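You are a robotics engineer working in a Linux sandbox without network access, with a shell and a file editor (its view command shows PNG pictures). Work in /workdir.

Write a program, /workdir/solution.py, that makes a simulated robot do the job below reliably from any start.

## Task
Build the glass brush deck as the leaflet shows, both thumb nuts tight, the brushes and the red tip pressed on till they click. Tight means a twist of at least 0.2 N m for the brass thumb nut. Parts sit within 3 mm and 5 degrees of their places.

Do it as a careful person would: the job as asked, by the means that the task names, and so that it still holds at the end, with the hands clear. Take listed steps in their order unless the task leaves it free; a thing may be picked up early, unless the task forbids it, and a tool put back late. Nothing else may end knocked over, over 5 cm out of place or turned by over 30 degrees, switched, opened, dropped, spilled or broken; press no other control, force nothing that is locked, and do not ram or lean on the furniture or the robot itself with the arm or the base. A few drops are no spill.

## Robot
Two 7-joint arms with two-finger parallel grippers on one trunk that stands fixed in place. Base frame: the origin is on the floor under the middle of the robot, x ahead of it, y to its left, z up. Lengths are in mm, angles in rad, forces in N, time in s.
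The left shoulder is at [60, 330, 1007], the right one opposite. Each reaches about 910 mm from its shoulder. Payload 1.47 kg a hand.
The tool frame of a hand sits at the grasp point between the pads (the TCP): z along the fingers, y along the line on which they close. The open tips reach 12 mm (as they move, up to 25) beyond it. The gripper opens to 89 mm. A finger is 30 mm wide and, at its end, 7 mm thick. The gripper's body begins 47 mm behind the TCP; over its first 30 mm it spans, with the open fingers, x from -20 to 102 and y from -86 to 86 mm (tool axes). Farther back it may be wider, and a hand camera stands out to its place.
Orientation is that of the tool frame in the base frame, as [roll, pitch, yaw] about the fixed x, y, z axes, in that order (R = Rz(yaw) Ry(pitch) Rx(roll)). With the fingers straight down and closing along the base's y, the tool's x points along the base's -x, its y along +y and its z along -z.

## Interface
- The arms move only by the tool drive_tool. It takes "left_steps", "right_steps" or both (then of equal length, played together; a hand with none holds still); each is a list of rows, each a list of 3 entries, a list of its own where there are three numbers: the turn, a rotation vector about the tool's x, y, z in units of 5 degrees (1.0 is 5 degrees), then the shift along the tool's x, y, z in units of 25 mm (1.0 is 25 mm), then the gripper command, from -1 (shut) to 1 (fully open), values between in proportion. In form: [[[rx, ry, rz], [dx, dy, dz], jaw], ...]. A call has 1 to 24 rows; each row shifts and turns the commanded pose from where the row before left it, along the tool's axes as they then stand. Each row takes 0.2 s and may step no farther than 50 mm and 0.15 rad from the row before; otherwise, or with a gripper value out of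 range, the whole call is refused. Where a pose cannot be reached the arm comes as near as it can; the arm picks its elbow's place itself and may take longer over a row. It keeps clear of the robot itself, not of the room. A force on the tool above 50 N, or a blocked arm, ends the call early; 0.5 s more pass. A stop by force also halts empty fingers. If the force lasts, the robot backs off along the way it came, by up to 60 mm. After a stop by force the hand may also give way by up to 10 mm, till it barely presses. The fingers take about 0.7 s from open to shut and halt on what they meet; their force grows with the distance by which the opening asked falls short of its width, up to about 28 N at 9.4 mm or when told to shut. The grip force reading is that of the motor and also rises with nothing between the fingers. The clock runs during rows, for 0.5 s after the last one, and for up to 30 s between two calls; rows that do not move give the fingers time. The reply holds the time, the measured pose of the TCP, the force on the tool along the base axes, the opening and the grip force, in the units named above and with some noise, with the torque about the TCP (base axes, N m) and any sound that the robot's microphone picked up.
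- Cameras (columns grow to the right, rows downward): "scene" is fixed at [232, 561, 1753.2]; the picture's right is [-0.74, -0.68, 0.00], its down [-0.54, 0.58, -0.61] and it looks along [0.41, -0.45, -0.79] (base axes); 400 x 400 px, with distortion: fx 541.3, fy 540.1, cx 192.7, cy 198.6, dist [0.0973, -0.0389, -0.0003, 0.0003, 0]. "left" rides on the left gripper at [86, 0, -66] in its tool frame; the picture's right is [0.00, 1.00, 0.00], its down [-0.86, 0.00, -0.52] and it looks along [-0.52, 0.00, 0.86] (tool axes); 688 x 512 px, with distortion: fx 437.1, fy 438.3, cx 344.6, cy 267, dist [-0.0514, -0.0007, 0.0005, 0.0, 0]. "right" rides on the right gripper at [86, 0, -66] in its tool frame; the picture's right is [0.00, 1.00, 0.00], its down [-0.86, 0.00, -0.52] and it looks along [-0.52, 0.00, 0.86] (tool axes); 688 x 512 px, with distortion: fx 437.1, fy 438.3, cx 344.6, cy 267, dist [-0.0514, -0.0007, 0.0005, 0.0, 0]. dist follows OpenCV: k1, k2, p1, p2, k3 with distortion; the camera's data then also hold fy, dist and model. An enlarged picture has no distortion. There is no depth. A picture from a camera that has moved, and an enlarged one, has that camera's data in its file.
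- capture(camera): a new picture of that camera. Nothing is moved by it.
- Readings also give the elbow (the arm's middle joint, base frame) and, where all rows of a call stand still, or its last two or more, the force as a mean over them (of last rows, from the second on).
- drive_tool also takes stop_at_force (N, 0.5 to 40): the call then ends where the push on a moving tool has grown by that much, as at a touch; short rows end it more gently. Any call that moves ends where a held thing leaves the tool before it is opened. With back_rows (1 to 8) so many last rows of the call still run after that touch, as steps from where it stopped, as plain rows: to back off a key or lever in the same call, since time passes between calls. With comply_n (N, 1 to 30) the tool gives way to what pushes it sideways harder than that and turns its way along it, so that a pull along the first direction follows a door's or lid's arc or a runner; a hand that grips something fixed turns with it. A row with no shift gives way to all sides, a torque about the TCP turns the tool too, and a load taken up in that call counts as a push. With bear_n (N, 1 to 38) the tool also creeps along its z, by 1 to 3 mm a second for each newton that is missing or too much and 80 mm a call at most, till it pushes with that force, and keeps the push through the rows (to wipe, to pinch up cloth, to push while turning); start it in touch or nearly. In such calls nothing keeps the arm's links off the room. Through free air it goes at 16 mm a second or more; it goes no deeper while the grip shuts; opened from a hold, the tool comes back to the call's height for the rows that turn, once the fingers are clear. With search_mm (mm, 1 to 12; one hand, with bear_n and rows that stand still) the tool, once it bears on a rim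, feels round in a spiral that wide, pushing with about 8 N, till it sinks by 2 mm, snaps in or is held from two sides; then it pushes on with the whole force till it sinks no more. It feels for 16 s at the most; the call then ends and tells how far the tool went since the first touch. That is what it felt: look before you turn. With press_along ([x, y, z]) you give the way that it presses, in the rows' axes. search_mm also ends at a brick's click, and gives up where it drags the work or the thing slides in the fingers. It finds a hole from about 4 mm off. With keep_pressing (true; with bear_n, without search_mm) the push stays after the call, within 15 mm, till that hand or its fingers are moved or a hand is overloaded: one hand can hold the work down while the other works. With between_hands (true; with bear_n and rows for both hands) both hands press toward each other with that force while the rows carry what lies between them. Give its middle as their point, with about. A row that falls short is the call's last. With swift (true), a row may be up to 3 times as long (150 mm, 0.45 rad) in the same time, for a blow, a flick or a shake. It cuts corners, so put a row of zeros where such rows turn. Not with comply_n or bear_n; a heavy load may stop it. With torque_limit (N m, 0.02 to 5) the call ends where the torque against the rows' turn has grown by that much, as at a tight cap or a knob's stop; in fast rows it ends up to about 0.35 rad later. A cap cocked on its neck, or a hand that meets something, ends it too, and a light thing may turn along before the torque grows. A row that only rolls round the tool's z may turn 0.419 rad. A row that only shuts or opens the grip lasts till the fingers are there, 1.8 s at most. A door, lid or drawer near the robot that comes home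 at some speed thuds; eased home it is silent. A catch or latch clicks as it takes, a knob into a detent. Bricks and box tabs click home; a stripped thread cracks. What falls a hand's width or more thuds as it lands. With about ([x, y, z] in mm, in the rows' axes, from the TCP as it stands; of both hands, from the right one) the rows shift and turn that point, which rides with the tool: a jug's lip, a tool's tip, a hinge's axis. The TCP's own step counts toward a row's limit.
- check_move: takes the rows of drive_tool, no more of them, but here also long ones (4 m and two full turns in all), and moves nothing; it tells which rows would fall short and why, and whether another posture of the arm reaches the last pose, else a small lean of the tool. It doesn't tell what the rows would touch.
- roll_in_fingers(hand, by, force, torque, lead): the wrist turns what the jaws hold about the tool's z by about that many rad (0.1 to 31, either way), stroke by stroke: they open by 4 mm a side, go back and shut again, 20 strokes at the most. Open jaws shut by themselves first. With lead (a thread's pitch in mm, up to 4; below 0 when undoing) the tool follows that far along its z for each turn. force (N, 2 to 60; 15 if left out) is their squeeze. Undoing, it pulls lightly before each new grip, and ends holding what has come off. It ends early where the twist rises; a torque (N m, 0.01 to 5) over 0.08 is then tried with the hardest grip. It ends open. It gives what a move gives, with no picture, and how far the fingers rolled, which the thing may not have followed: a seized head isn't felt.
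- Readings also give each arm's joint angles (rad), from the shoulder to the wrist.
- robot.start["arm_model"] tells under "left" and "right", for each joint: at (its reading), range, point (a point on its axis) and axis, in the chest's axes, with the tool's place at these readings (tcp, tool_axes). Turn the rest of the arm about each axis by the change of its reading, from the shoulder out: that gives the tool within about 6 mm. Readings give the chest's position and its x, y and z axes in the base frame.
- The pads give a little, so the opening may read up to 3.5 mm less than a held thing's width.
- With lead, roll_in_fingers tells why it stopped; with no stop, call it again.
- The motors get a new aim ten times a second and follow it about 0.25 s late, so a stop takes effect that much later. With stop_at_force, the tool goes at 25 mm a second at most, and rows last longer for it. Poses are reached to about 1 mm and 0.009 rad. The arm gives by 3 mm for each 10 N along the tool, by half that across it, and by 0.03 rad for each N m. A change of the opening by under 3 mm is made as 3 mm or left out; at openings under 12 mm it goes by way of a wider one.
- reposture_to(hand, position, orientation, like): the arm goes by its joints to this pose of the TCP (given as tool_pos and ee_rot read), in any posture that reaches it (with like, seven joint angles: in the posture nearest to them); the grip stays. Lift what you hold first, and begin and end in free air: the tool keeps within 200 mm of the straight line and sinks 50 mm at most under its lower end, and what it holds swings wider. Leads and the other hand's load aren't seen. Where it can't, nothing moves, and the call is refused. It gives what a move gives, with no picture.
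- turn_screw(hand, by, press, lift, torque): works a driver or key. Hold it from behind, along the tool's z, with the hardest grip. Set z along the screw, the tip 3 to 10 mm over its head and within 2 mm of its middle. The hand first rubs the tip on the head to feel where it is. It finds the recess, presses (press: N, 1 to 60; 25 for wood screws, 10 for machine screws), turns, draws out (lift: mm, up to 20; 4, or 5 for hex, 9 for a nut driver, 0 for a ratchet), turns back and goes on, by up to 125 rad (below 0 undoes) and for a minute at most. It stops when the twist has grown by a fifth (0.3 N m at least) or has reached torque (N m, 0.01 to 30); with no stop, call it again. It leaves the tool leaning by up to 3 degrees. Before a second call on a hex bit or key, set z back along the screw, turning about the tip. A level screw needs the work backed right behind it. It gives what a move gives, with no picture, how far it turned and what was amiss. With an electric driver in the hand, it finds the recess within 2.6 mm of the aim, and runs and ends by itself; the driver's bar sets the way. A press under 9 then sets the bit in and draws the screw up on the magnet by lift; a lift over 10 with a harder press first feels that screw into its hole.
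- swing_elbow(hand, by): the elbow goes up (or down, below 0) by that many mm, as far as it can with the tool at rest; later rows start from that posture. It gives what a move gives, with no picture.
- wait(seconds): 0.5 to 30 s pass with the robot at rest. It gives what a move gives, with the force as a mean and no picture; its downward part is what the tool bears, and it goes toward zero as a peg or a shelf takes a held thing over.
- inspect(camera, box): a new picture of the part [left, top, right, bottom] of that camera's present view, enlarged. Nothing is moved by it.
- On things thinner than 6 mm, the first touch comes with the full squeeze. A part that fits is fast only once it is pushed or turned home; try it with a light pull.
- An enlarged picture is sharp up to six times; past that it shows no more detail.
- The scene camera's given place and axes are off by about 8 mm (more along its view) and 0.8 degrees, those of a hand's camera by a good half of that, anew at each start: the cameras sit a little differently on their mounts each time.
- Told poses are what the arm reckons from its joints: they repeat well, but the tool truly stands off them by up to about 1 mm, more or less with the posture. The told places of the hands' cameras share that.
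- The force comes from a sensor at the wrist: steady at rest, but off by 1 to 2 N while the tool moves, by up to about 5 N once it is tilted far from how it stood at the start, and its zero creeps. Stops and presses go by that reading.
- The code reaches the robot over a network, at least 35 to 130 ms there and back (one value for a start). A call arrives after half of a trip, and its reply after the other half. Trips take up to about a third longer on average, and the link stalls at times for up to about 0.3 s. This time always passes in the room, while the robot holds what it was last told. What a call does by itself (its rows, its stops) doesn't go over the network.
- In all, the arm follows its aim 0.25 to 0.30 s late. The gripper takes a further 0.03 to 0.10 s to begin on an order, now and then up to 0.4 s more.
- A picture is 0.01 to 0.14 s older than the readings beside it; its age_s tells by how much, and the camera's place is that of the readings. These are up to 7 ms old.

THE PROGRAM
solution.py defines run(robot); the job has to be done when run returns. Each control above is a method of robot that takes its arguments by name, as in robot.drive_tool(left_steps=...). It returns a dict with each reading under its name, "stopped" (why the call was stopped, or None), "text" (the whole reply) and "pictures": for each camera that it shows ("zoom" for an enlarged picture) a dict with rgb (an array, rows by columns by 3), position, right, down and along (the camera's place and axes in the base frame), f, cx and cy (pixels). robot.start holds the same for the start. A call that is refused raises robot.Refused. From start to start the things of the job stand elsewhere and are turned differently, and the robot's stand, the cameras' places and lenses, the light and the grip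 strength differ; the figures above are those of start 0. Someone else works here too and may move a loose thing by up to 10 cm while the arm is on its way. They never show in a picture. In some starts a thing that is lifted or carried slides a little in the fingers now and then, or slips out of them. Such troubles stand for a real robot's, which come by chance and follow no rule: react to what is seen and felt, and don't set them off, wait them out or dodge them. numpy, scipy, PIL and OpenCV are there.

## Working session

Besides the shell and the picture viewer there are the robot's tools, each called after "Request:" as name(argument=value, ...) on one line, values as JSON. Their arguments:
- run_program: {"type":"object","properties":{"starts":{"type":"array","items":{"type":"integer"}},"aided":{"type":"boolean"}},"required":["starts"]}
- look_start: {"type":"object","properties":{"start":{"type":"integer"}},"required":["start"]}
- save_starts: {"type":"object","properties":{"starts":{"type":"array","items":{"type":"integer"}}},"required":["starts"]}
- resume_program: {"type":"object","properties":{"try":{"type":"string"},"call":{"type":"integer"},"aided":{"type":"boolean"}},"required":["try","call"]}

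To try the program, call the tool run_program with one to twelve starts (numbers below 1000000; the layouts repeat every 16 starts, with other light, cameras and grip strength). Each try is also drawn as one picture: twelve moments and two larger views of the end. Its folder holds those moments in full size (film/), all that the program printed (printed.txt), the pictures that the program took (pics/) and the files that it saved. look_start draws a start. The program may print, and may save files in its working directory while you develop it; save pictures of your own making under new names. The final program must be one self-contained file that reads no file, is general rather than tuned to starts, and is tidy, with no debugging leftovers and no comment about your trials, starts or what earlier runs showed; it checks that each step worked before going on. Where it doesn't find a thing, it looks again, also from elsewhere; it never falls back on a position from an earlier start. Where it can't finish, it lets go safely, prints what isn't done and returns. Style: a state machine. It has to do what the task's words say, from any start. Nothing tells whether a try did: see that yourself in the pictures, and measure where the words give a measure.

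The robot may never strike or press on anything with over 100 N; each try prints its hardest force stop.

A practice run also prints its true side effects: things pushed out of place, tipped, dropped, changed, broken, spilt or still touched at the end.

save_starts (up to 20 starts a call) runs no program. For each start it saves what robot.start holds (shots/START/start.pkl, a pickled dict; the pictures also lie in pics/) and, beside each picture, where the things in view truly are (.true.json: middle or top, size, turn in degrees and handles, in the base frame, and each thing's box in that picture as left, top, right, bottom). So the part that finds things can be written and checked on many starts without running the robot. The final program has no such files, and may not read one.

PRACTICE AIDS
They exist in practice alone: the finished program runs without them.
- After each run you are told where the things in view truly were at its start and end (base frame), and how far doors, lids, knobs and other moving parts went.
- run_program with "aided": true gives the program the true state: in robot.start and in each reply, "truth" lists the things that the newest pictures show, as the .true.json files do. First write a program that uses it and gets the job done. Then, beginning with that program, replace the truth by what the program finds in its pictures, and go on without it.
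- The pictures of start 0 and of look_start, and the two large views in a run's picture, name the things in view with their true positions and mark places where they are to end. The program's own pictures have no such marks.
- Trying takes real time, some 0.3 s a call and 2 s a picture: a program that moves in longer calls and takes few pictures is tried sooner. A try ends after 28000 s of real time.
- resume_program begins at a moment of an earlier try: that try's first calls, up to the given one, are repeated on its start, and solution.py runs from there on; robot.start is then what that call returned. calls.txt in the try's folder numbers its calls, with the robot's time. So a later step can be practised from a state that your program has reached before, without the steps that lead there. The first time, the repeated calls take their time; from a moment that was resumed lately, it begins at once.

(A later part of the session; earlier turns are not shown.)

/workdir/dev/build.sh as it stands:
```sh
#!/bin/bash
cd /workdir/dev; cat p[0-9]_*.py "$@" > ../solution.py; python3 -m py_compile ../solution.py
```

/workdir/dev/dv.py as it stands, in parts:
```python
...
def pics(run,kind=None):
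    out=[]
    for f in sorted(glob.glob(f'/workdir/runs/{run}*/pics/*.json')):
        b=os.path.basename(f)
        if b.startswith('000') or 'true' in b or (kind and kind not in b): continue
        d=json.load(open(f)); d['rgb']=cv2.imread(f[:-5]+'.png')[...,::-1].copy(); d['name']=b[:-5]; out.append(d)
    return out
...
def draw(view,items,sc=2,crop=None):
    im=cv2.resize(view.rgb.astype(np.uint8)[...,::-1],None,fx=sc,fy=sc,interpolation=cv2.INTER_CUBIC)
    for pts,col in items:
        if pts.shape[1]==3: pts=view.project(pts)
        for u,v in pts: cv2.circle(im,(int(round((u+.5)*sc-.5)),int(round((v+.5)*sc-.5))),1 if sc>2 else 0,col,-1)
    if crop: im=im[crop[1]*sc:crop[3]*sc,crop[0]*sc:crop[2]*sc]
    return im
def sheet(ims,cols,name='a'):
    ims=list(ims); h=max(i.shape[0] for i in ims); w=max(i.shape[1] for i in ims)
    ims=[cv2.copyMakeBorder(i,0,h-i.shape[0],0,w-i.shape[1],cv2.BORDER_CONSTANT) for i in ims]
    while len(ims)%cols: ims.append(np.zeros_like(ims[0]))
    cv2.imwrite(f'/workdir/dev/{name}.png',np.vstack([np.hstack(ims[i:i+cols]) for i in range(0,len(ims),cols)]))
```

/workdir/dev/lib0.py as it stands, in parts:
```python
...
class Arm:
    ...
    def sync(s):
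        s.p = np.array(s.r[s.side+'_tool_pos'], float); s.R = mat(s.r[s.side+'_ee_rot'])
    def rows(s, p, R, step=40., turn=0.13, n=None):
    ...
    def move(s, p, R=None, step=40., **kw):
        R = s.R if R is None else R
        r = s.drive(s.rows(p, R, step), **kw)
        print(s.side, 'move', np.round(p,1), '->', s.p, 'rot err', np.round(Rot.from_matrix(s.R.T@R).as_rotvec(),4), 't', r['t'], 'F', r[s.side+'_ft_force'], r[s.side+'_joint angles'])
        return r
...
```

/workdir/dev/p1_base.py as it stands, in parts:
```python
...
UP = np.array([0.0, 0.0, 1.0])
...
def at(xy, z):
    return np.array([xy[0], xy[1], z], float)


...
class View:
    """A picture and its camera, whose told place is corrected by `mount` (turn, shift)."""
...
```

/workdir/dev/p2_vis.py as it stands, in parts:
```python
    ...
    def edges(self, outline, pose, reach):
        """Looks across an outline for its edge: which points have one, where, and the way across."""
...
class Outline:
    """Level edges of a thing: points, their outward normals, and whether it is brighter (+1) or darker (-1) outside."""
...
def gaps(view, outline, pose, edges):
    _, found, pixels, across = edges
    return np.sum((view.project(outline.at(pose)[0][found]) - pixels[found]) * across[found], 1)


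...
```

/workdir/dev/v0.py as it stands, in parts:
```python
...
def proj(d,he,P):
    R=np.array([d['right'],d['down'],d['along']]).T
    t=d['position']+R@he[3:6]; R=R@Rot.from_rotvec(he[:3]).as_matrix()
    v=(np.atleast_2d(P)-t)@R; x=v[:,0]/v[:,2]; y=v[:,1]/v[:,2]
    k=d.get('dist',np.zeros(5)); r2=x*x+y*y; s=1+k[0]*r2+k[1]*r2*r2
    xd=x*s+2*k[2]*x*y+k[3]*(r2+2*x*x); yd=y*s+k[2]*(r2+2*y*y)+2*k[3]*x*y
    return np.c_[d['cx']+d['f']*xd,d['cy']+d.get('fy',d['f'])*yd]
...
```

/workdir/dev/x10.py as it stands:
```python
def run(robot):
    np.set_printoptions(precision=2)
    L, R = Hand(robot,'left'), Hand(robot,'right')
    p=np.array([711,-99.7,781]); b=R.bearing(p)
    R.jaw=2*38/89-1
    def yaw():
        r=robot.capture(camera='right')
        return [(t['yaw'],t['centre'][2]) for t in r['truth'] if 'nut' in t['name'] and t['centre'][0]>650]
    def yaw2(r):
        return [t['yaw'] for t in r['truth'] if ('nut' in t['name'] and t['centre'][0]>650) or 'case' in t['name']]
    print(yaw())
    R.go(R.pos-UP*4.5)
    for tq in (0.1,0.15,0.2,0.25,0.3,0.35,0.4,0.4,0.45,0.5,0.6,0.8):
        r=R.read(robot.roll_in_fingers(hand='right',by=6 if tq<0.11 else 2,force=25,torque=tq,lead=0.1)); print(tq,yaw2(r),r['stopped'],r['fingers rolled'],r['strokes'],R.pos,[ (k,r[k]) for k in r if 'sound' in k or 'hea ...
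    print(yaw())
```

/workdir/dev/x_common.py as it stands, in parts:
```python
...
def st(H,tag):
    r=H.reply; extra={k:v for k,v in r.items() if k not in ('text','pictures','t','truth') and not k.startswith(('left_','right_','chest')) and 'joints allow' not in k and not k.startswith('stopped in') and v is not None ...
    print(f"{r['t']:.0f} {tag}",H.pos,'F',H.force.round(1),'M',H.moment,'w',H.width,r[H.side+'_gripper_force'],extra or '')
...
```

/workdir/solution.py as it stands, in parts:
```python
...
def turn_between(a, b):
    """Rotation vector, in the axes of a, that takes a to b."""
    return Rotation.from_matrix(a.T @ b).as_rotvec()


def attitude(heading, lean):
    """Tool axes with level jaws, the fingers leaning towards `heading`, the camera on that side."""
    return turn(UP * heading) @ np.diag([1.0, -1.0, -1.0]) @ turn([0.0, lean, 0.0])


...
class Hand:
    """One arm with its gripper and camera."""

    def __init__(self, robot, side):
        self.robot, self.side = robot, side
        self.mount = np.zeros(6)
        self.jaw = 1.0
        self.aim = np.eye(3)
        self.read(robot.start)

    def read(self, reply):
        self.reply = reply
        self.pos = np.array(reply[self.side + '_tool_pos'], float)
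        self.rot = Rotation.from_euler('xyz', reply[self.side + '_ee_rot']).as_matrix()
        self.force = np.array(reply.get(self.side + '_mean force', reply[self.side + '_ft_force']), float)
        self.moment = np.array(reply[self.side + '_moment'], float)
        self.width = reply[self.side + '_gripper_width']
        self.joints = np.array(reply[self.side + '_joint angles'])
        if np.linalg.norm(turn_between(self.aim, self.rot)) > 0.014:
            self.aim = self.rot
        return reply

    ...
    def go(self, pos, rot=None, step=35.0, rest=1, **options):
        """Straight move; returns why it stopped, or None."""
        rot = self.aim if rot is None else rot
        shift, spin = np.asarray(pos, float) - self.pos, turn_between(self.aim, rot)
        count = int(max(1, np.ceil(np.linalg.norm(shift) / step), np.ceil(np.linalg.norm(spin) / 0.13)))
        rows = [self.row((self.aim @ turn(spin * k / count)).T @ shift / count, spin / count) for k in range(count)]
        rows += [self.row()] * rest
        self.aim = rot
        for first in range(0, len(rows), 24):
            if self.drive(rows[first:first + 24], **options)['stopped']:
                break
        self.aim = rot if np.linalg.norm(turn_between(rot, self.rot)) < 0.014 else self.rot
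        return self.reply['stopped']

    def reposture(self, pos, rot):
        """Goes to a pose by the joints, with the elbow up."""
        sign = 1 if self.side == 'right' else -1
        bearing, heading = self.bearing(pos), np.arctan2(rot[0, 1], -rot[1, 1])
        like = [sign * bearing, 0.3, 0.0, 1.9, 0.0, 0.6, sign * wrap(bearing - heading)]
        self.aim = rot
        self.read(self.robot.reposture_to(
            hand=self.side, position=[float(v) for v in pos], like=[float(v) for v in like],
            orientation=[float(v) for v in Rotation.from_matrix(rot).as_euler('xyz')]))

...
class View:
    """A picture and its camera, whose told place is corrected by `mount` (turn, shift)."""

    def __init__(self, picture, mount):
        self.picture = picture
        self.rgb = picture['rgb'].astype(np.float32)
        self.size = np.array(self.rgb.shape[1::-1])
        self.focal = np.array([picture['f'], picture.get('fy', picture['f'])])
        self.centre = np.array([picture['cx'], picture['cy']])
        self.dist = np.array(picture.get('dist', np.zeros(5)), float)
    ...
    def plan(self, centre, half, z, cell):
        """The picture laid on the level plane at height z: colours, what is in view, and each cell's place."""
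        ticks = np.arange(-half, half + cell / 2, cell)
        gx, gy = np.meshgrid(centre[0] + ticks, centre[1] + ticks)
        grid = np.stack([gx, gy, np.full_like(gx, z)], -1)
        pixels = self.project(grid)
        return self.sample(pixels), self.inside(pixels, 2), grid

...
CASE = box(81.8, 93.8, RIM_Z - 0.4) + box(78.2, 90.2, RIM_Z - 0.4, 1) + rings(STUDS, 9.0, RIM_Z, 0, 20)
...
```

View /workdir/dev/a.png

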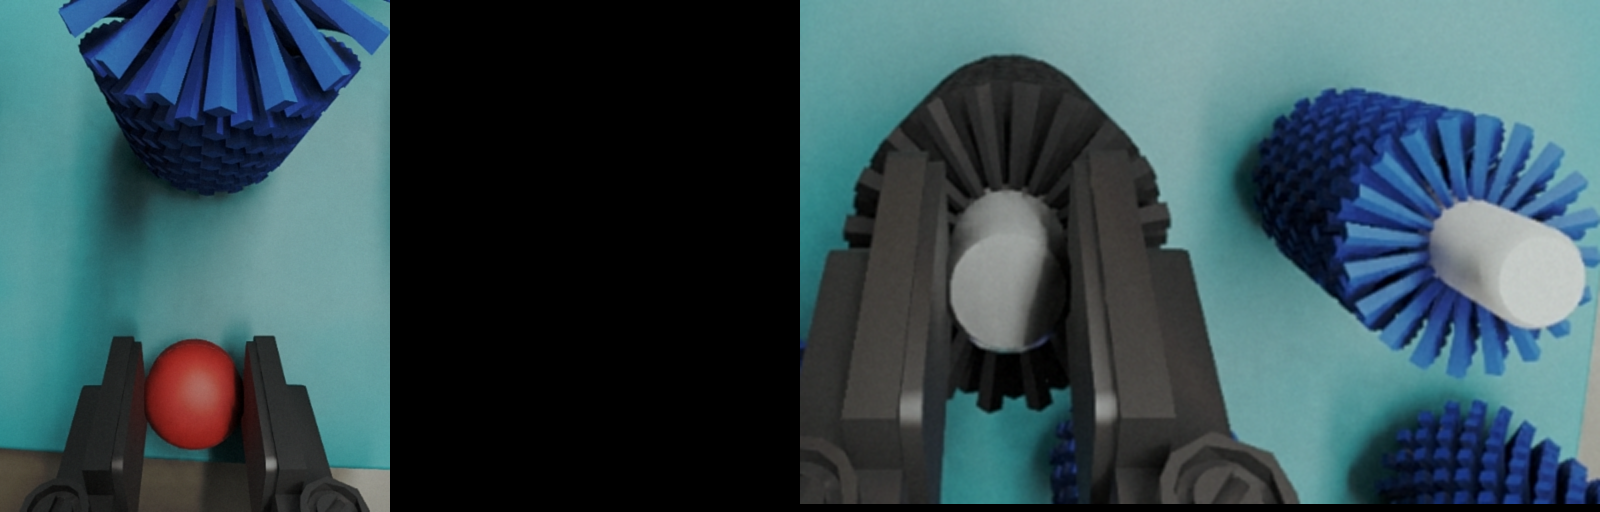

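```bash
cd /workdir/dev; cat > t7.py <<'EOF'
from dv import *
M=np.array([0.00348, 0.00468, 0.00356, -0.681, -1.86604, 3.53222])
P=pics('021'); P0=pics('020')
def arc(r,z,mid,half,sign=0,count=20):
    a=mid+np.linspace(-half,half,count); n=np.stack([np.cos(a),np.sin(a),0*a],1)
    return Outline(r*n+UP*z,n,sign)
def scan(v,pose,mid,half,rs,zs):
    best=[]
    for r in rs:
        for z in zs:
            o=arc(r,z,mid,half); e=v.edges(o,pose,1.5)
            if e[1].sum()<15: continue
            g=gaps(v,o,pose,e); best.append((np.mean(np.minimum(np.abs(g),2)),r,z))
    print(np.array(sorted(best)[:4]))
v=View(P[5],M); pose=np.array([572.17,-296.96,0.064,748])
scan(v,pose,0,1.0,np.arange(13,15.1,.25),np.arange(-3,8,1.)); scan(v,pose,np.pi,1.0,np.arange(12,15.6,.25),np.arange(6,24,1.))
v2=View(P0[2],M); pose2=np.array([731.92,-251.2,0.117,748])
scan(v2,pose2,0,0.9,np.arange(22,32,.5),np.arange(0,40,2.))
scan(v2,pose2,np.pi,0.9,np.arange(8,10,.25),np.arange(126,134,1.))
o=arc(8.9,129.5,np.pi,0.9)+arc(27,10,0,.9)
ims=[draw(v2,[(o.at(pose2)[0],(0,0,255))],3,(240,260,440,470)),draw(v,[((arc(14.1,0,0,1)+arc(14.1,14,np.pi,1)).at(pose)[0],(0,255,0))],3,(240,300,440,470))]
sheet(ims,2)
EOF
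python3 t7.py
```

```text
[[ 0.59 13.25 -2.  ]
 [ 0.64 13.5  -1.  ]
 [ 0.64 13.25 -3.  ]
 [ 0.66 13.75  1.  ]]
[[ 0.59 15.   13.  ]
 [ 0.59 14.75 14.  ]
 [ 0.72 14.5  14.  ]
 [ 0.72 13.   18.  ]]
[[ 0.13 24.5  22.  ]
 [ 0.14 24.5  20.  ]
 [ 0.19 24.5  18.  ]
 [ 0.2  24.5  24.  ]]
[[  0.6    8.5  132.  ]
 [  0.69   9.25 130.  ]
 [  0.75   8.   133.  ]
 [  0.76   9.5  129.  ]]
```

```bash
cd /workdir/dev; mkdir -p old; cp p1_base.py p2_vis.py p3_model.py old/; 
cat > p1_base.py <<'EOF'
"""Builds the glass brush deck: five wheels, the plate, two nuts, the tall brush, its tip and four short brushes."""
from collections import namedtuple

import cv2
import numpy as np
from scipy.optimize import least_squares
from scipy.sparse.csgraph import shortest_path
from scipy.spatial.transform import Rotation

UP = np.array([0.0, 0.0, 1.0])
SHOULDER = {'left': np.array([60.0, 330.0]), 'right': np.array([60.0, -330.0])}
CAMERA_AT = np.array([86.0, 0.0, -66.0])
LEAN = 0.545  # with the fingers leaning so far, the hand's camera looks straight down
FINGER_END = 25.0
CORNER = np.array([-15.0, 0.0, FINGER_END])  # the lowest edge of leaning fingers
FULL_OPENING = 89.0
UPRIGHT_REACH, REACH_PER_LEAN, LEANING_REACH = 712.0, 260.0, 820.0


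# ---------------------------------------------------------------- geometry
# A pose is x, y, yaw, the height of the thing's foot, and its tilt about x and y.

def turn(vector):
    return Rotation.from_rotvec(vector).as_matrix()


def turn_between(a, b):
    """Rotation vector, in the axes of a, that takes a to b."""
    return Rotation.from_matrix(a.T @ b).as_rotvec()


def attitude(heading, lean=LEAN):
    """Tool axes with level jaws, the fingers leaning towards `heading`, the camera on that side."""
    return turn(UP * heading) @ np.diag([1.0, -1.0, -1.0]) @ turn([0.0, lean, 0.0])


def at(xy, z):
    return np.array([xy[0], xy[1], z], float)


def toward(heading):
    return np.array([np.cos(heading), np.sin(heading), 0.0])


def apart(a, b):
    return float(np.hypot(a[0] - b[0], a[1] - b[1]))


def wrap(angle, period=2 * np.pi):
    return (angle + period / 2) % period - period / 2


def pose_at(xy, z, yaw=0.0):
    return np.array([xy[0], xy[1], yaw, z, 0.0, 0.0])


def axes_of(pose):
    return turn([pose[4], pose[5], 0.0]) @ turn(UP * pose[2])


def placed(pose, points):
    """Points of a thing's own frame in the base frame."""
    return np.asarray(points, float) @ axes_of(pose).T + at(pose, pose[3])


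def plain(values):
    return [float(v) for v in values]


def route(start, goal, posts, shoulder, margin=72.0):
    """Corners of a short level way from start to goal that keeps off the posts, or None."""
    ring = np.array([toward(a)[:2] for a in np.arange(12) * np.pi / 6])
    rooms = [min(margin, apart(post, start) - 1, apart(post, goal) - 1) for post in posts]
    corners = [post[:2] + (room + 8) * way for post, room in zip(posts, rooms) for way in ring]
    nodes = np.array([start[:2], goal[:2]] + [c for c in corners if apart(c, shoulder) < LEANING_REACH])
    legs = nodes[None] - nodes[:, None]
    lengths = np.linalg.norm(legs, axis=2) + 1e-6
    costs = lengths + 20.0
    for post, room in zip(posts, rooms):
        offset = (post[:2] - nodes)[:, None]
        share = np.clip(np.sum(offset * legs, 2) / lengths ** 2, 0, 1)
        costs[np.linalg.norm(offset - share[..., None] * legs, axis=2) < room] = np.inf
    before = shortest_path(costs, indices=1, return_predecessors=True)[1]
    way = [0]
    while way[-1] > 1 or len(way) == 1:
        way.append(before[way[-1]])
    return nodes[way[1:]] if way[-1] == 1 else None


# ---------------------------------------------------------------- the arms

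class Hand:
    """One arm with its gripper and camera."""

    def __init__(self, robot, side):
        self.robot, self.side, self.shoulder = robot, side, SHOULDER[side]
        self.mount = np.zeros(6)
        self.opening = FULL_OPENING
        self.aim = np.eye(3)
        self.grip = None
        self.parked = False
        self.sounds = ''
        self.read(robot.start)

    def read(self, reply):
        self.pos = np.array(reply[self.side + '_tool_pos'], float)
        self.rot = Rotation.from_euler('xyz', reply[self.side + '_ee_rot']).as_matrix()
        self.force = np.array(reply.get(self.side + '_mean force', reply[self.side + '_ft_force']), float)
        self.width = reply[self.side + '_gripper_width']
        self.sounds += str(reply.get('heard') or '')
        if np.linalg.norm(turn_between(self.aim, self.rot)) > 0.014:
            self.aim = self.rot
        self.parked = False
        watch(self, reply)  #dev
        return reply.get('stopped')

    def bearing(self, point):
        return float(np.arctan2(point[1] - self.shoulder[1], point[0] - self.shoulder[0]))

    def row(self, shift=(0, 0, 0), spin=(0, 0, 0)):
        return [plain(np.degrees(spin) / 5), plain(np.divide(shift, 25)), 2 * self.opening / FULL_OPENING - 1]

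    def drive(self, rows, **options):
        return self.read(self.robot.drive_tool(**{self.side + '_steps': rows}, **options))

    def go(self, pos, rot=None, step=35.0, **options):
        """Straight move; returns why it stopped, or None."""
        rot = self.aim if rot is None else rot
        shift, spin = np.asarray(pos, float) - self.pos, turn_between(self.aim, rot)
        count = int(max(1, np.ceil(np.linalg.norm(shift) / step), np.ceil(np.linalg.norm(spin) / 0.13)))
        rows = [self.row((self.aim @ turn(spin * k / count)).T @ shift / count, spin / count) for k in range(count)]
        rows.append(self.row())
        stopped = None
        while rows and not stopped:
            self.aim = rot
            stopped, rows = self.drive(rows[:24], **options), rows[24:]
        return stopped

    def settle(self, pos, point=(0, 0, 0)):
        """Trims the position until a point that rides with the tool is at `pos`."""
        for gain in (1.0, 0.7, 0.7, 0.7):
            error = pos - self.pos - self.rot @ point
            if np.linalg.norm(error[:2]) < 0.5 and abs(error[2]) < 1.2:
                break
            self.go(self.pos + gain * error)

    def rise(self, z):
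        if z > self.pos[2] + 2:
            self.go(at(self.pos, z))

    def reposture(self, pos, rot):
        """Goes to a pose by the joints, with the elbow up."""
        sign = 1 if self.side == 'right' else -1
        bearing, heading = self.bearing(pos), np.arctan2(rot[0, 1], -rot[1, 1])
        like = [sign * bearing, 0.3, 0.0, 1.9, 0.0, 0.6, sign * wrap(bearing - heading)]
        self.aim = rot
        self.read(self.robot.reposture_to(hand=self.side, position=plain(pos), like=plain(like),
                                          orientation=plain(Rotation.from_matrix(rot).as_euler('xyz'))))

    def set_jaws(self, opening):
        self.opening = opening
        self.drive([self.row()] * 3)

    def press(self, force, **options):
        """Pushes straight down; the way is slanted because a loaded arm springs outwards."""
        way = self.rot.T @ (-UP - 0.35 * toward(self.bearing(self.pos)))
        return self.drive([self.row()] * 10, bear_n=force, press_along=plain(way / np.linalg.norm(way)), **options)

    def hold(self, pose):
        """Notes where the held thing sits in the fingers."""
        self.grip = self.rot.T @ (at(pose, pose[3]) - self.pos), self.rot.T @ axes_of(pose)

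    def held(self):
        """The present pose of the held thing."""
        foot, axes = self.pos + self.rot @ self.grip[0], self.rot @ self.grip[1]
        yaw = np.arctan2(axes[1, 0], axes[0, 0])
        return np.r_[foot[:2], yaw, foot[2], turn_between(np.eye(3), axes @ turn(-UP * yaw))[:2]]

    def bring(self, pose, **options):
        """Moves the held thing to a pose."""
        rot = axes_of(pose) @ self.grip[1].T
        return self.go(at(pose, pose[3]) - rot @ self.grip[0], rot, **options)

    @staticmethod
    def viewpoint(target, height, heading):
        """The tool's pose that puts the camera so high over a point."""
        rot = attitude(heading)
        return target + UP * height - rot @ CAMERA_AT, rot

    def look(self):
        view = View(self.robot.capture(camera=self.side)['pictures'][self.side], self.mount)
        for side in (1, -1):
            finger = [(x, side * (self.width / 2 + y), z) for x in (-16, 16)
                      for y, z in ((0, FINGER_END + 1), (12, FINGER_END + 1), (0, -25), (36, -25))]
            view.cover(self.pos + finger @ self.rot.T)
        keep(self, view)  #dev
        return view


EOF
cat > p2_vis.py <<'EOF'
# ---------------------------------------------------------------- seeing

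class View:
    """A picture and its camera, whose told place is corrected by `mount` (turn, shift)."""

    def __init__(self, picture, mount):
        self.picture = picture
        self.rgb = picture['rgb'].astype(np.float32)
        self.clear = np.ones(self.rgb.shape[:2], np.uint8)
        self.clear[:4] = self.clear[-4:] = self.clear[:, :4] = self.clear[:, -4:] = 0
        self.focal = np.array([picture['f'], picture.get('fy', picture['f'])])
        self.centre = np.array([picture['cx'], picture['cy']])
        self.dist = np.array(picture.get('dist', np.zeros(5)), float)
        self.remount(mount)

    def remount(self, mount):
        told = np.array([self.picture[k] for k in ('right', 'down', 'along')], float).T
        self.pos = np.array(self.picture['position'], float) + told @ mount[3:6]
        self.axes = told @ turn(mount[:3])
        return self

    def project(self, points):
        local = (np.asarray(points, float) - self.pos) @ self.axes
        depth = np.maximum(local[..., 2], 1.0)
        x, y = np.clip(local[..., 0] / depth, -1.5, 1.5), np.clip(local[..., 1] / depth, -1.5, 1.5)
        k1, k2, p1, p2, k3 = self.dist
        r2 = x * x + y * y
        radial = 1 + r2 * (k1 + r2 * (k2 + r2 * k3))
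        bent = np.stack([x * radial + 2 * p1 * x * y + p2 * (r2 + 2 * x * x),
                         y * radial + 2 * p2 * x * y + p1 * (r2 + 2 * y * y)], -1)
        return bent * self.focal + self.centre

    def cover(self, points):
        """Marks what a solid with these corners hides."""
        cv2.fillConvexPoly(self.clear, cv2.convexHull(np.rint(self.project(points)).astype(np.int32)), 0)

    def shows(self, pixels):
        cells = np.clip(np.rint(pixels).astype(int), 0, np.array(self.clear.shape[::-1]) - 1)
        return self.clear[cells[..., 1], cells[..., 0]] > 0

    def sample(self, pixels):
        grid = np.asarray(pixels, np.float32)
        return cv2.remap(self.rgb, grid[..., 0], grid[..., 1], cv2.INTER_LINEAR, borderMode=cv2.BORDER_REPLICATE)

    def colour(self, points):
        pixels = self.project(points)
        shown = self.shows(pixels)
        return np.median(self.sample(pixels[None])[0, shown if shown.any() else ~shown], 0) + 1.0

    def plan(self, centre, half, z, cell):
        """The picture laid on the level plane at height z: colours, what is in view, and each cell's place."""
        ticks = np.arange(-half, half + cell / 2, cell)
        gx, gy = np.meshgrid(centre[0] + ticks, centre[1] + ticks)
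        grid = np.stack([gx, gy, np.full_like(gx, z)], -1)
        pixels = self.project(grid)
        return self.sample(pixels), self.shows(pixels), grid

    def edges(self, outline, pose, reach):
        """Looks across an outline for its edge: which points are in view, which have one, where, and the way across."""
        points, normals = outline.at(pose)
        pixels = self.project(points)
        along = self.project(points + np.cross(UP, normals) * 0.2) - pixels
        along /= np.linalg.norm(along, axis=1, keepdims=True) + 1e-9
        across = np.stack([-along[:, 1], along[:, 0]], 1)
        across *= np.sign(np.sum(across * (self.project(points + normals * 0.2) - pixels), 1))[:, None]
        span = max(2.0, reach * self.focal[0] / np.linalg.norm(points - self.pos, axis=1).mean())
        steps = np.arange(-np.ceil(span) - 2, np.ceil(span) + 2.1, 0.5)
        line = pixels[:, None] + steps[None, :, None] * across[:, None]
        profile = sum(self.sample(line + k * along[:, None]) for k in (-1.0, 0.0, 1.0)) / 3
        profile = cv2.GaussianBlur(profile, (7, 1), 1.2)
        slope = profile[:, 2:] - profile[:, :-2]
        strength = np.linalg.norm(slope, axis=2) / np.sqrt(3)
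        strength *= outline.sign[:, None] * slope.sum(2) >= 0
        before, here, after, steps = strength[:, :-2], strength[:, 1:-1], strength[:, 2:], steps[2:-2]
        peaks = np.where((here >= before) & (here > after) & (np.abs(steps) <= span), here, 0.0)
        best = np.argmax(np.sqrt(peaks) * np.exp(-0.5 * (steps / span) ** 2), 1)
        a, b, c = (v[np.arange(len(best)), best] for v in (before, here, after))
        offset = steps[best] + 0.25 * np.clip((a - c) / np.minimum(a - 2 * b + c, -1e-6), -1, 1)
        seen = self.shows(pixels) & (outline.facing * np.sum(normals * (self.pos - points), 1) >= 0)
        found = seen & (peaks[np.arange(len(best)), best] > 2.5)
        return seen, found, pixels + offset[:, None] * across, across


class Outline:
    """Level edges of a thing, as points with outward normals.

    sign: brighter (+1) or darker (-1) outside. facing: seen only where it faces the camera (+1) or faces away (-1).
    """

    def __init__(self, points, normals, sign=0, facing=0):
        self.points, self.normals = np.asarray(points, float), np.asarray(normals, float)
        self.sign, self.facing = (np.broadcast_to(v, len(self.points)).astype(float) for v in (sign, facing))

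    def __add__(self, other):
        return Outline(*(np.concatenate([getattr(self, k), getattr(other, k)])
                         for k in ('points', 'normals', 'sign', 'facing')))

    def at(self, pose):
        return placed(pose, self.points), self.normals @ axes_of(pose).T


def rings(centres, radius, z, sign=0, count=24, middle=0.0, half=np.pi):
    """Circles, or arcs that reach `half` to each side of the direction `middle`."""
    normals = np.array([toward(middle + half * ((2 * k + 1) / count - 1)) for k in range(count)])
    return Outline(np.vstack([at(c, z) + radius * normals for c in centres]), np.tile(normals, (len(centres), 1)), sign)


def box(half_x, half_y, z, sign=0, facing=0, centre=(0, 0), sides=range(4), margin=5.0, gap=3.0):
    """A rectangle's sides, counted from +x by quarter turns."""
    points, normals = [], []
    for side in sides:
        out = toward(side * np.pi / 2)
        reach, half = (half_y, half_x) if side % 2 else (half_x, half_y)
        for s in np.linspace(margin - half, half - margin, max(4, int(2 * (half - margin) / gap))):
            points.append(at(centre, z) + reach * out + s * np.cross(UP, out))
            normals.append(out)
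    return Outline(points, normals, sign, facing)


def search(view, outline, guess, half, yaws=(0.0,), cell=1.0, count=1):
    """Best places (score, pose) of an outline within `half` of `guess`, by the directions of edges."""
    level = np.median(outline.points[:, 2])
    flat = np.abs(outline.points[:, 2] - level) < 13
    pad = int(np.ceil(np.linalg.norm(outline.points[:, :2], axis=1).max() / cell)) + 1
    rgb, shown, grid = view.plan(guess, (int(half / cell) + pad) * cell, level + guess[3], cell)
    rgb = cv2.GaussianBlur(rgb, (0, 0), 0.9)
    gx, gy = cv2.Sobel(rgb, -1, 1, 0) / 8, cv2.Sobel(rgb, -1, 0, 1) / 8
    energy = (gx * gx + gy * gy).mean(2) + 16.0
    field = np.dstack([(gx * gx - gy * gy).mean(2) / energy, (2 * gx * gy).mean(2) / energy,
                       gx.mean(2) / np.sqrt(energy), gy.mean(2) / np.sqrt(energy)]) * shown[..., None]
    sign, scores = outline.sign[flat], []
    for yaw in yaws:
        points, n = (v[flat] for v in outline.at(pose_at((0, 0), 0, yaw)))
        weights = np.stack([(n[:, 0] ** 2 - n[:, 1] ** 2) * (sign == 0), 2 * n[:, 0] * n[:, 1] * (sign == 0),
                            n[:, 0] * sign, n[:, 1] * sign], 1) / len(n)
        kernel = np.zeros((2 * pad + 1, 2 * pad + 1, 4), np.float32)
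        cells = np.rint(points[:, :2] / cell).astype(int) + pad
        np.add.at(kernel, (cells[:, 1], cells[:, 0]), weights)
        scores.append(cv2.matchTemplate(field.astype(np.float32), kernel, cv2.TM_CCORR))
    which, score = np.argmax(scores, 0), np.max(scores, 0)
    places = []
    for _ in range(count):
        row, col = np.unravel_index(np.argmax(score), score.shape)
        places.append((float(score[row, col]), pose_at(grid[row + pad, col + pad], guess[3], yaws[which[row, col]])))
        cv2.circle(score, (int(col), int(row)), int(16 / cell), -1.0, -1)
    return places


def gaps(view, outline, pose, edges):
    _, found, pixels, across = edges
    return np.sum((view.project(placed(pose, outline.points[found])) - pixels[found]) * across[found], 1)


def fit(view, outline, pose, free=(0, 1), reaches=(3.0, 1.5, 1.0)):
    """Draws an outline onto the picture's edges. Gives the share of its visible length that matches, and the pose."""
    unit = np.diag([1.0, 1.0, 0.01, 1.0, 0.02, 0.02])[list(free)]
    for reach in reaches:
        edges = view.edges(outline, pose, reach)
        if edges[1].sum() < 10:
            return 0.0, pose
        change = least_squares(lambda c: np.r_[gaps(view, outline, pose + c @ unit, edges), 0.05 * c],
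                               np.zeros(len(free)), loss='cauchy', f_scale=0.35 * reach + 0.2).x
        pose = pose + change @ unit
    scale = view.focal[0] / np.linalg.norm(placed(pose, outline.points).mean(0) - view.pos)
    matches = np.sum(np.abs(gaps(view, outline, pose, edges)) < max(0.45 * scale, 0.8))
    return float(matches / max(edges[0].sum(), 0.3 * len(outline.points))), pose


def best_of(results):
    return max(results, key=lambda result: result[0])


def pin_down(view, outline, guess, rises=(0.0,), free=(0, 1, 2, 3)):
    """Share and exact pose of a large thing near `guess`."""
    yaws = guess[2] + np.radians(np.arange(-2.4, 2.5, 0.8))
    _, pose = best_of([search(view, outline, pose_at(guess, guess[3] + rise), 7, yaws, 0.8)[0] for rise in rises])
    return fit(view, outline, pose, free, (1.8, 1.2, 1.0))


def solve_mount(views, outline, poses):
    """From several views of one thing: the camera's correction, the thing's pose, and each view's share."""
    unit = np.array([0.002] * 3 + [1.0] * 5 + [0.01])
    state = np.r_[np.zeros(6), np.median(poses, 0)[:3]] / unit
    edges = [view.edges(outline, pose, 1.2) for view, pose in zip(views, poses)]

    def misfits(x):
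        x = x * unit
        return [gaps(v.remount(x[:6]), outline, pose_at(x[6:8], 0, x[8]), e) for v, e in zip(views, edges)]

    for soft in (4.0, 1.0, 0.5):
        state = least_squares(lambda x: np.concatenate(misfits(x) + [0.05 * x[:6]]), state,
                              loss='cauchy', f_scale=soft).x
    shares = [np.sum(np.abs(gap) < 1.2) / max(e[0].sum(), 1) for gap, e in zip(misfits(state), edges)]
    state = state * unit
    return state[:6], pose_at(state[6:8], 0, state[8]), shares


EOF
cat > p3_model.py <<'EOF'
# ---------------------------------------------------------------- the kit
# The case's own x is along its short side. Its outlines carry true heights, those of parts start at the foot.

MIDDLE = [(0.0, 0.0)]
CORNERS = [(42.0, 42.0), (-42.0, 42.0), (42.0, -42.0), (-42.0, -42.0)]
STUDS = [(0.0, -78.0), (0.0, 78.0)]
TABS = [(-66.0, 0.0), (66.0, 0.0)]
TABLE_Z, BOARD_Z, WHEEL_Z, RIM_Z, DECK_Z, BRUSH_Z, STUD_Z, SPINDLE_Z = 740, 748, 758, 778, 781, 784, 797, 808
ALL_YAWS = np.radians(np.arange(-90, 90, 2.0))


def tab_outline(z):
    left, right = (box(6, 14, z + 19, 1, -1, tab, margin=2, gap=1.5) + box(6, 14, z, 1, 1, tab, margin=2, gap=1.5)
                   for tab in TABS)
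    return left + right


RIM = box(81.8, 93.8, RIM_Z - 0.4)
OPEN_CASE = RIM + box(78.2, 90.2, RIM_Z - 0.4, 1) + rings(STUDS, 9.0, RIM_Z, 0, 20)
SHUT_CASE = (RIM + box(78.2, 90.2, RIM_Z - 0.4, 1, sides=(0, 2)) + box(74, 92, DECK_Z, -1, sides=(0, 2))
             + tab_outline(DECK_Z))

# outline: as seen from above. in_hand: as seen between the jaws. patch: where its colour shows.
# pinch: height of the fingers' lowest edge over the foot. width: what the jaws read on it.
Part = namedtuple('Part', 'name outline in_hand patch colour radius height pinch width')


def wheel(name, colour):
    outline = rings(MIDDLE, 28.6, 7, 1, 48) + rings(MIDDLE, 25.4, 8, -1, 48) + rings(MIDDLE, 4.3, 19, 1, 20)
    return Part(name, outline, outline, rings(MIDDLE, 20, 8).points, colour, 29, 20, 10, 22)


def brush(name, colour, height):
    return Part(name, rings(MIDDLE, 8.9, height - 1.5, -1, 32), rings(MIDDLE, 24.5, 21, 0, 32, 0, 0.9),
                rings(MIDDLE, 15, height - 20).points, colour, 26, height, height - 15, 18)


NUT_OUTLINE = rings(MIDDLE, 13.1, 15, 0, 32) + rings(MIDDLE, 3.8, 15, 1, 16)
PLATE_OUTLINE = box(74, 92, 3) + rings(MIDDLE + CORNERS, 4.5, 3, 1, 16) + rings(STUDS, 3.5, 3, 1, 12)
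ORANGE = wheel('orange wheel', lambda r, g, b: r > 1.6 * b)
WHITE = wheel('white wheel', lambda r, g, b: r < 1.4 * b and g < 1.3 * r)
PLATE = Part('deck plate', PLATE_OUTLINE, PLATE_OUTLINE, rings(MIDDLE, 25, 3).points,
             lambda r, g, b: g < 1.3 * r, 118, 22, 5, 28)
NUT = Part('thumb nut', NUT_OUTLINE, NUT_OUTLINE, rings(MIDDLE, 8.5, 15).points,
           lambda r, g, b: 0.95 * g < r < 1.8 * g and r > 1.05 * b, 14, 15, 2.5, 26)
TALL = brush('tall black brush', lambda r, g, b: max(r, g, b) < 130 and b < 1.5 * r, 131)
SHORT = brush('short blue brush', lambda r, g, b: b > 1.6 * r and b > 1.2 * g, 101)
TIP = Part('red tip', rings(MIDDLE, 14.1, 12, 0, 32),
           rings(MIDDLE, 13.9, 1, 0, 16, 0, 1.0) + rings(MIDDLE, 14.5, 14.5, 0, 16, np.pi, 1.0),
           rings(MIDDLE, 8.5, 18).points, lambda r, g, b: r > 1.8 * g and r > 1.8 * b, 15, 23, 4, 28)

# place: in the case's frame. entry: the top of what it goes on. seat: where its foot comes to rest.
# finish: the state that makes it fast.
Step = namedtuple('Step', 'part place entry seat finish')
STEPS = ([Step(ORANGE, MIDDLE[0], SPINDLE_Z, WHEEL_Z, 'release')]
         + [Step(WHITE, place, SPINDLE_Z, WHEEL_Z, 'release') for place in CORNERS]
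         + [Step(PLATE, MIDDLE[0], SPINDLE_Z, RIM_Z, 'release')]
         + [Step(NUT, place, STUD_Z, DECK_Z + 7, 'release') for place in STUDS]
         + [Step(TALL, MIDDLE[0], SPINDLE_Z, BRUSH_Z, 'click')]
         + [Step(TIP, MIDDLE[0], BRUSH_Z + TALL.height, BRUSH_Z + TALL.height - 11, 'click')]
         + [Step(SHORT, place, SPINDLE_Z, BRUSH_Z, 'click') for place in CORNERS])


EOF
cat > p4_job.py <<'EOF'
# ---------------------------------------------------------------- the job

LOOKOUTS = [(630, 290), (630, -290), (760, 290), (760, -290), (630, 100), (630, -100), (760, 100), (760, -100),
            (630, 480), (630, -480), (760, 480), (760, -480)]
CLEAR_Z = 1000.0  # a tool at this height passes over everything of the kit
TRIES = 6


class Setback(Exception):
    """A step went wrong in a way that another try may mend."""


def solid(pose, radius, low, high):
    return placed(pose, (rings(MIDDLE, radius, low) + rings(MIDDLE, radius, high)).points)


def grasp_pose(part, pose):
    """The tool's pose for taking a part whose own x points away from the arm."""
    axis = placed(pose, at(TABS[0], 0)) if part is PLATE else pose
    inset = 3.0 if part in (TALL, SHORT) else 7.0
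    rot = attitude(pose[2])
    return at(axis, pose[3] + part.pinch) - inset * toward(pose[2]) - rot @ CORNER, rot


class Job:
    """The state machine: each state is a method that returns the name of the next."""

    def __init__(self, robot):
        self.robot = robot
        self.hands = [Hand(robot, 'left'), Hand(robot, 'right')]
        self.hand = self.hands[0]
        self.case = None
        self.done = 0  # steps finished
        self.fitted = 0  # steps whose part is on the case
        self.tries = 0
        self.loose = []  # (part, pose) of what was seen lying about
        self.source = None  # where the part in work lay

    def run(self):
        state = 'prepare'
        while state:
            note(self, state)  #dev
            try:
                state = getattr(self, state)()
            except (Setback, self.robot.Refused) as setback:
                print(f'{self.step.part.name}, {state}: {setback}')
                self.tries += 1
                state = None if self.tries > TRIES + 2 else 'recover'
        for step in STEPS[self.done:]:
            print('not done:', step.part.name)

    @property
    def step(self):
        return STEPS[min(self.done, len(STEPS) - 1)]

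    def target(self, step=None):
        return placed(self.case, at((step or self.step).place, 0))[:2]

    # ---- moving about

    def park(self, hand):
        if not hand.parked:
            hand.rise(CLEAR_Z if self.fitted > 8 or hand.pos[1] < -120 else 900)
            hand.reposture([520, hand.shoulder[1], 1020], attitude(0))
            hand.parked = True

    def use_hand_near(self, point):
        """Takes the arm that is nearest to a point and clears the other away."""
        self.hand, other = sorted(self.hands, key=lambda hand: apart(hand.shoulder, point))
        self.park(other)
        return self.hand

    def posts(self):
        """The standing brushes, as (part, pose)."""
        fitted = [(step.part, pose_at(self.target(step), step.seat)) for step in STEPS[:self.fitted]]
        return [(part, pose) for part, pose in fitted + self.loose if part in (TALL, SHORT)]

    def travel(self, pos, rot):
        """Takes the empty hand to a pose, over whatever stands in between."""
        hand = self.hand
        if apart(hand.pos, pos) > 20:
            tops = [SPINDLE_Z] + [pose[3] + part.height + 13 for part, pose in self.posts()
                                  if apart(pose, hand.pos) + apart(pose, pos) < apart(hand.pos, pos) + 200]
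            level = max(tops) + 45
            hand.rise(level)
            if pos[2] < level:
                hand.go(at(pos, level), rot)
        if hand.go(pos, rot):
            raise Setback('the arm was stopped on its way')

    def look_down(self, point, height, heading=None):
        """A picture from straight over a point, or from as near to there as the arm reaches."""
        hand = self.hand
        bearing = hand.bearing(point)
        point = point - toward(bearing) * max(0.0, apart(point, hand.shoulder) - LEANING_REACH + 20)
        self.travel(*hand.viewpoint(point, height, bearing if heading is None else heading))
        return hand.look()

    # ---- finding things

    def find_case(self, view, rises=(0.0,)):
        """Measures the case in a picture; tells whether it was there."""
        shut = any(step.part is PLATE for step in STEPS[:self.fitted])
        outline, least = (SHUT_CASE, 0.45) if shut else (OPEN_CASE, 0.6)
        for part, pose in self.posts():
            view.cover(solid(pose, part.radius + 2, 15, part.height - 15))
            view.cover(solid(pose, 15, 0, part.height + 13 * (part is TALL)))
        share, pose = (0.0, None) if self.case is None else pin_down(view, outline, self.case, rises)
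        if share < least:
            rough = search(view, outline, pose_at(view.pos, 0), 170, ALL_YAWS, 2.0)[0][1]
            share, pose = pin_down(view, outline, rough, rises)
        trace('case', share, pose)  #dev
        if share < least:
            return False
        yaw = 0.0 if self.case is None else self.case[2]
        self.case = pose_at(pose, 0, yaw + wrap(pose[2] - yaw, np.pi))
        self.case_seen = np.r_[self.case[:3], pose[3:]]
        return True

    def seek_case(self, rises=(0.0,)):
        """Looks for the case where it was, then from other places."""
        first = [] if self.case is None else [self.case]
        for place in first + [(700, 0), (700, -130), (700, 130), (620, 0), (780, 0)]:
            if self.find_case(self.look_down(at(place, RIM_Z), 330), rises):
                return
        raise Setback('the case is not to be seen')

    def spot(self, view, part, guess, half):
        """The loose parts of one kind that a picture shows near `guess`."""
        found = []
        if part is PLATE:
            rough = search(view, part.outline, pose_at(guess, BOARD_Z + 6), half, ALL_YAWS, 2.0)[0][1]
            matches = [pin_down(view, part.outline, rough, (-14, -10, -6, -2, 2))]
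        else:
            hits = search(view, part.outline, pose_at(guess, BOARD_Z), half, count=2 + int(half / 25))
            matches = [fit(view, part.outline, pose) for score, pose in hits if score > 0.3]
        for share, pose in matches:
            colour = view.colour(placed(pose, part.patch))
            trace('  spot ' + part.name, share, pose, colour) if half < 100 and share > 0.5 else 0  #dev
            on_case = self.case is not None and np.all(np.abs((at(pose, 0) - at(self.case, 0)) @ axes_of(self.case))
                                                       < (82, 94, 1))
            if share > 0.65 and part.colour(*colour) and not on_case:
                found.append(pose)
        return found

    def survey(self, place):
        """Notes all loose parts that show from one lookout."""
        self.use_hand_near(place).opening = FULL_OPENING
        view = self.look_down(at(place, BOARD_Z), 350, 0.0)
        for part in {step.part.name: step.part for step in STEPS[self.fitted:]}.values():
            for pose in self.spot(view, part, place, 240):
                self.forget(pose, part)
                self.loose.append((part, pose))
        trace('survey', *[f'{p.name}{q[:2].round()}' for p, q in self.loose])  #dev

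    def forget(self, pose, part):
        self.loose = [(p, q) for p, q in self.loose if p is not part or apart(q, pose) > part.radius + 5]

    def in_hand(self, view):
        """Measures how the part sits in the jaws; tells whether it was seen there."""
        hand, part = self.hand, self.step.part
        pose = hand.held()
        free = range(6) if part is PLATE else (0, 1)
        share, seen = fit(view, part.in_hand, pose, free)
        if share < 0.6:
            starts = [np.r_[shift * toward(pose[2])[:2], 0, drop, 0, 0] for shift in (-8, -4, 4, 8) for drop in (0, -4)]
            share, seen = best_of([(share + 0.05, seen)] + [fit(view, part.in_hand, pose + s, free) for s in starts])
        trace('in hand', share, seen - pose)  #dev
        if share > 0.5:
            hand.hold(seen)
        return share > 0.5

    def check_grip(self):
        if abs(self.hand.width - self.step.part.width) > 3.5:
            raise Setback('it is not in the jaws as it should be')

    # ---- states

    def prepare(self):
        """Learns how each hand's camera sits, from five views of the bare case."""
        rises = range(-12, 13, 4)
        for hand in self.hands:
            self.park(hand)
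        for hand in self.hands:
            if hand.mount.any():
                continue
            self.hand = hand
            self.seek_case(rises)
            bearing, views, poses = hand.bearing(self.case), [], []
            for height, aside, swing in ((340, 70, 0), (340, -70, 0), (220, 0, 0), (280, 0, 0.8), (280, 0, -0.8)):
                over = at(self.case, RIM_Z) + aside * toward(bearing + np.pi / 2) - 10 * toward(bearing)
                hand.reposture(*hand.viewpoint(over, height, bearing + swing))
                hand.drive([hand.row()])
                views.append(hand.look())
                if not self.find_case(views[-1], rises):
                    raise Setback('lost sight of the case')
                poses.append(self.case_seen)
            mount, case, shares = solve_mount(views, OPEN_CASE, poses)
            trace('mount', str([round(float(v), 5) for v in mount]), case, np.array(shares))  #dev
            if min(shares) < 0.6:
                raise Setback('the views of the case disagree')
            hand.mount, self.case = mount, case
            self.park(hand)
        self.tries = 0
        for place in LOOKOUTS[:2]:
            self.survey(place)
        return 'find'

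    def find(self):
        """Gets a close view of a part of the kind that is needed next."""
        part = self.step.part
        lookouts = sorted(LOOKOUTS, key=lambda place: apart(place, self.source if self.tries else self.likely(part)))
        while True:
            known = [pose for kind, pose in self.loose if kind is part]
            if not known and not lookouts:
                raise Setback('none is to be seen')
            if not known:
                self.survey(lookouts.pop(0))
                continue
            guess = min(known, key=lambda pose: apart(pose, self.case))
            hand = self.use_hand_near(guess)
            hand.opening = part.width + 18
            view = self.look_down(at(guess, BOARD_Z + part.height), 220 if part is PLATE else 170)
            self.forget(guess, part)
            found = self.spot(view, part, guess, 25)
            if found:
                self.source = found[0]
                bearing = hand.bearing(self.source)
                self.source[2] = bearing + (wrap(self.source[2] - bearing, np.pi) if part is PLATE else 0)
                return 'grasp'
            lookouts.insert(0, guess[:2])

    def likely(self, part):
        return (760, 290) if part is PLATE else (630, 290) if part in (ORANGE, WHITE) else (630, -290)

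    def grasp(self):
        hand, part = self.hand, self.step.part
        pos, rot = grasp_pose(part, self.source)
        hover = pos + UP * (part.height - part.pinch + 6)
        hand.go(hover, rot)
        hand.settle(hover)
        share, pose = fit(hand.look(), part.outline, self.source, (0, 1, 2) if part is PLATE else (0, 1))
        trace('hover', share, pose - self.source)  #dev
        if share < 0.45 or apart(pose, self.source) > 3:
            raise Setback('it is no longer where it was seen')
        hand.go(pos, stop_at_force=6)
        if hand.pos[2] > pos[2] + 4:
            raise Setback('the fingers met something')
        hand.set_jaws(0)
        hand.hold(self.source)
        self.check_grip()
        self.in_hand(hand.look())
        return 'carry'

    def carry(self):
        """Takes the part over its place, low and round the standing brushes."""
        hand, step = self.hand, self.step
        posts = [pose for _, pose in self.posts() if step.part is not TIP or apart(pose, self.target()) > 1]
        level = step.entry + 14 if step.part is not NUT else SPINDLE_Z + 14
        way = route(hand.held(), self.target(), posts, hand.shoulder)
        if way is None:
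            way, level = [self.target()], max(pose[3] + part.height for part, pose in self.posts()) + 25
        hand.go(hand.pos + UP * (level - hand.held()[3]), step=25)
        for corner in way:
            self.check_grip()
            hand.bring(self.held_at(corner, level), step=25)
        self.check_grip()
        return 'aim'

    def held_at(self, xy, z):
        return pose_at(xy, z, self.case[2] if self.step.part is PLATE else self.hand.bearing(xy))

    def aim(self):
        """Measures the part in the jaws and the case below, and lines the two up."""
        hand, step = self.hand, self.step
        view = hand.look()
        self.in_hand(view)
        if step.part is not PLATE:
            view.cover(solid(hand.held(), step.part.radius + 1, 0, min(step.part.height, 0.85 * step.part.height)))
            if not self.find_case(view):
                trace('NO CASE')  #dev
        if apart(hand.held(), self.target()) > 12:
            return 'carry'
        hand.bring(self.held_at(self.target(), step.entry + 4))
        hand.settle(at(self.target(), step.entry + 4), hand.grip[0])
        self.check_grip()
        return 'insert'

    def insert(self):
        """Lowers the part by feel, and feels round for the way in if it stands on the rim."""
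        hand, step = self.hand, self.step
        for feel in (False, False, True, False):
            if feel:
                hand.press(8, search_mm=5)
            else:
                hand.go(hand.pos + UP * (step.seat - 2.5 - hand.held()[3]), stop_at_force=5)
            trace('insert', hand.held(), self.target(), hand.force)  #dev
            self.check_grip()
            if hand.held()[3] < step.seat + 3.5:
                return step.finish
        raise Setback('it does not go on')

    def click(self):
        hand = self.hand
        hand.sounds = ''
        for force in (16, 24, 33):
            hand.press(force)
            trace('press', force, hand.held(), hand.force, hand.sounds)  #dev
            if 'snap' in hand.sounds:
                return 'release'
        raise Setback('no click')

    def release(self):
        hand, part = self.hand, self.step.part
        hand.set_jaws(part.width + 16)
        hand.grip = None
        hand.go(hand.pos + UP * 60)
        return 'check'

    def check(self):
        """Sees that the part sits in its place."""
        step = self.step
        view = self.look_down(at(self.target(), step.seat + step.part.height), 220 if step.part is PLATE else 170)
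        share, pose = fit(view, step.part.outline, pose_at(self.target(), step.seat, self.case[2]), (0, 1, 3))
        trace('check', share, pose[:2] - self.target(), pose[3] - step.seat)  #dev
        self.fitted = self.done + 1
        self.find_case(view)
        return 'tighten' if step.part is NUT else 'advance'

    def tighten(self):
        """Runs the nut down with upright fingers until the twist is felt, then snugs it."""
        hand = self.use_hand_near(self.target())
        hand.opening = NUT.width + 12
        view = self.look_down(at(self.target(), STUD_Z), 170)
        self.find_case(view)
        share, nut = fit(view, NUT.outline, pose_at(self.target(), self.step.seat))
        trace('nut', share, nut[:2] - self.target())  #dev
        bearing = hand.bearing(nut)
        lean = max(0.0, apart(nut, hand.shoulder) - UPRIGHT_REACH) / REACH_PER_LEAN
        rot = turn(lean * toward(bearing - np.pi / 2)) @ attitude(bearing + 1.7, 0)
        down = rot[:, 2] / -rot[2, 2]

        def tool_at(room):
            return at(nut, DECK_Z + 8) + down * (8 - room - 28 * lean) - rot[:, 2] * FINGER_END

        above = tool_at(95) - 25 * toward(bearing)
        hand.reposture(above, rot)
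        hand.go(tool_at(30), rot)
        hand.settle(tool_at(30))
        hand.go(tool_at(4.5), stop_at_force=6)
        tight = False
        for _ in range(5):
            reply = self.robot.roll_in_fingers(hand=hand.side, by=17, force=20, torque=0.28, lead=1.0)
            tight = 'torque asked for' in str(hand.read(reply))
            trace('roll', lean, hand.pos, reply['fingers rolled'], reply['stopped'])  #dev
            hand.go(hand.pos + down * (hand.pos[2] - tool_at(2 if tight else 4.5)[2]), rot)
            if tight:
                break
        reply = self.robot.roll_in_fingers(hand=hand.side, by=1.2, force=28, torque=0.5)
        hand.read(reply)
        trace('snug', hand.pos, reply['fingers rolled'], reply['stopped'])  #dev
        hand.go(hand.pos - down * 35)
        hand.go(above)
        hand.reposture(*hand.viewpoint(at(nut, STUD_Z), 210, bearing))
        view = self.look_down(at(nut, STUD_Z), 150)
        share, pose = fit(view, NUT.outline, pose_at(nut, DECK_Z + 3), (0, 1, 3))
        trace('seated', share, pose)  #dev
        if not tight:
            raise Setback('the nut does not come tight')
        return 'advance'

    def advance(self):
        self.done, self.tries = self.done + 1, 0
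        return 'find' if self.done < len(STEPS) else 'finish'

    def recover(self):
        return 'finish'

    def finish(self):
        for hand in self.hands:
            self.park(hand)


def run(robot):
    Job(robot).run()
EOF
cat > x_dev.py <<'EOF'


import pickle, time
np.set_printoptions(suppress=True, precision=2, linewidth=200)
_log = open('log.txt', 'w')
_ctx = {'state': '', 'job': None, 'n': 0, 't': 0, 'views': []}
def trace(*a):
    s = ' '.join(f'{x:.2f}' if isinstance(x, (float, np.floating)) else str(x) for x in a)
    _log.write(f"{_ctx['t']:.0f} #{_ctx['n']} [{_ctx['job'].done if _ctx['job'] else ''}{_ctx['state']}] {s}\n"); _log.flush()
def note(job, state):
    _ctx['state'], _ctx['job'] = state, job
    if state in ('finish', 'recover', 'advance'):
        pickle.dump(_ctx['views'], open('views.pkl', 'wb'))
def watch(hand, reply):
    _ctx['n'] += reply is not hand.robot.start; _ctx['t'] = reply['t']
    s = reply.get('stopped'); odd = {k: str(v)[:90] for k, v in reply.items() if 'reach' in k or k == 'heard' or 'short' in k}
    if s and 'as much as was asked' not in s and 'torque asked' not in s: odd['stopped'] = s[:130]
    if odd: trace('!!', hand.side, hand.pos, hand.width, odd)
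def keep(hand, view):
    _ctx['n'] += 1; job = _ctx['job']
    _ctx['views'].append(dict(n=_ctx['n'], state=_ctx['state'], done=job.done, fitted=job.fitted, side=hand.side, mount=hand.mount, case=job.case, pos=hand.pos, rot=hand.rot,
                              width=hand.width, held=hand.held() if hand.grip else None, source=job.source, clear=np.packbits(view.clear)[:0]))
EOF
sed -i 's/if part in (TALL, SHORT) else 7.0/if is_brush(part) else 7.0/; s/if part in (TALL, SHORT)\]/if is_brush(part)]/; s/if part in (ORANGE, WHITE) else/if "wheel" in part.name else/' p4_job.py
python3 - <<'EOF'
import re
s=open('/workdir/dev/p4_job.py').read()
s=s.replace('''def solid(pose''','''def is_brush(part):
    return part is TALL or part is SHORT


def solid(pose''')
open('/workdir/dev/p4_job.py','w').write(s)
EOF
./build.sh x_dev.py; python3 -c "
from dv import *
print(route(np.array([650,-395.]),np.array([742,32.]),[np.array([700,-10.]),np.array([650,-308.]),np.array([730,-352.])],SHOULDER['right']))
print(route(np.array([650,-395.]),np.array([742,32.]),[],SHOULDER['right']))
"
```

```text
[[ 610.   -377.28]
 [ 580.72 -348.  ]
 [ 570.   -308.  ]
 [ 580.72 -268.  ]
 [ 757.5   -43.2 ]
 [ 766.4   -10.  ]
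 [ 757.5    23.2 ]
 [ 742.     32.  ]]
[[742.  32.]]
```

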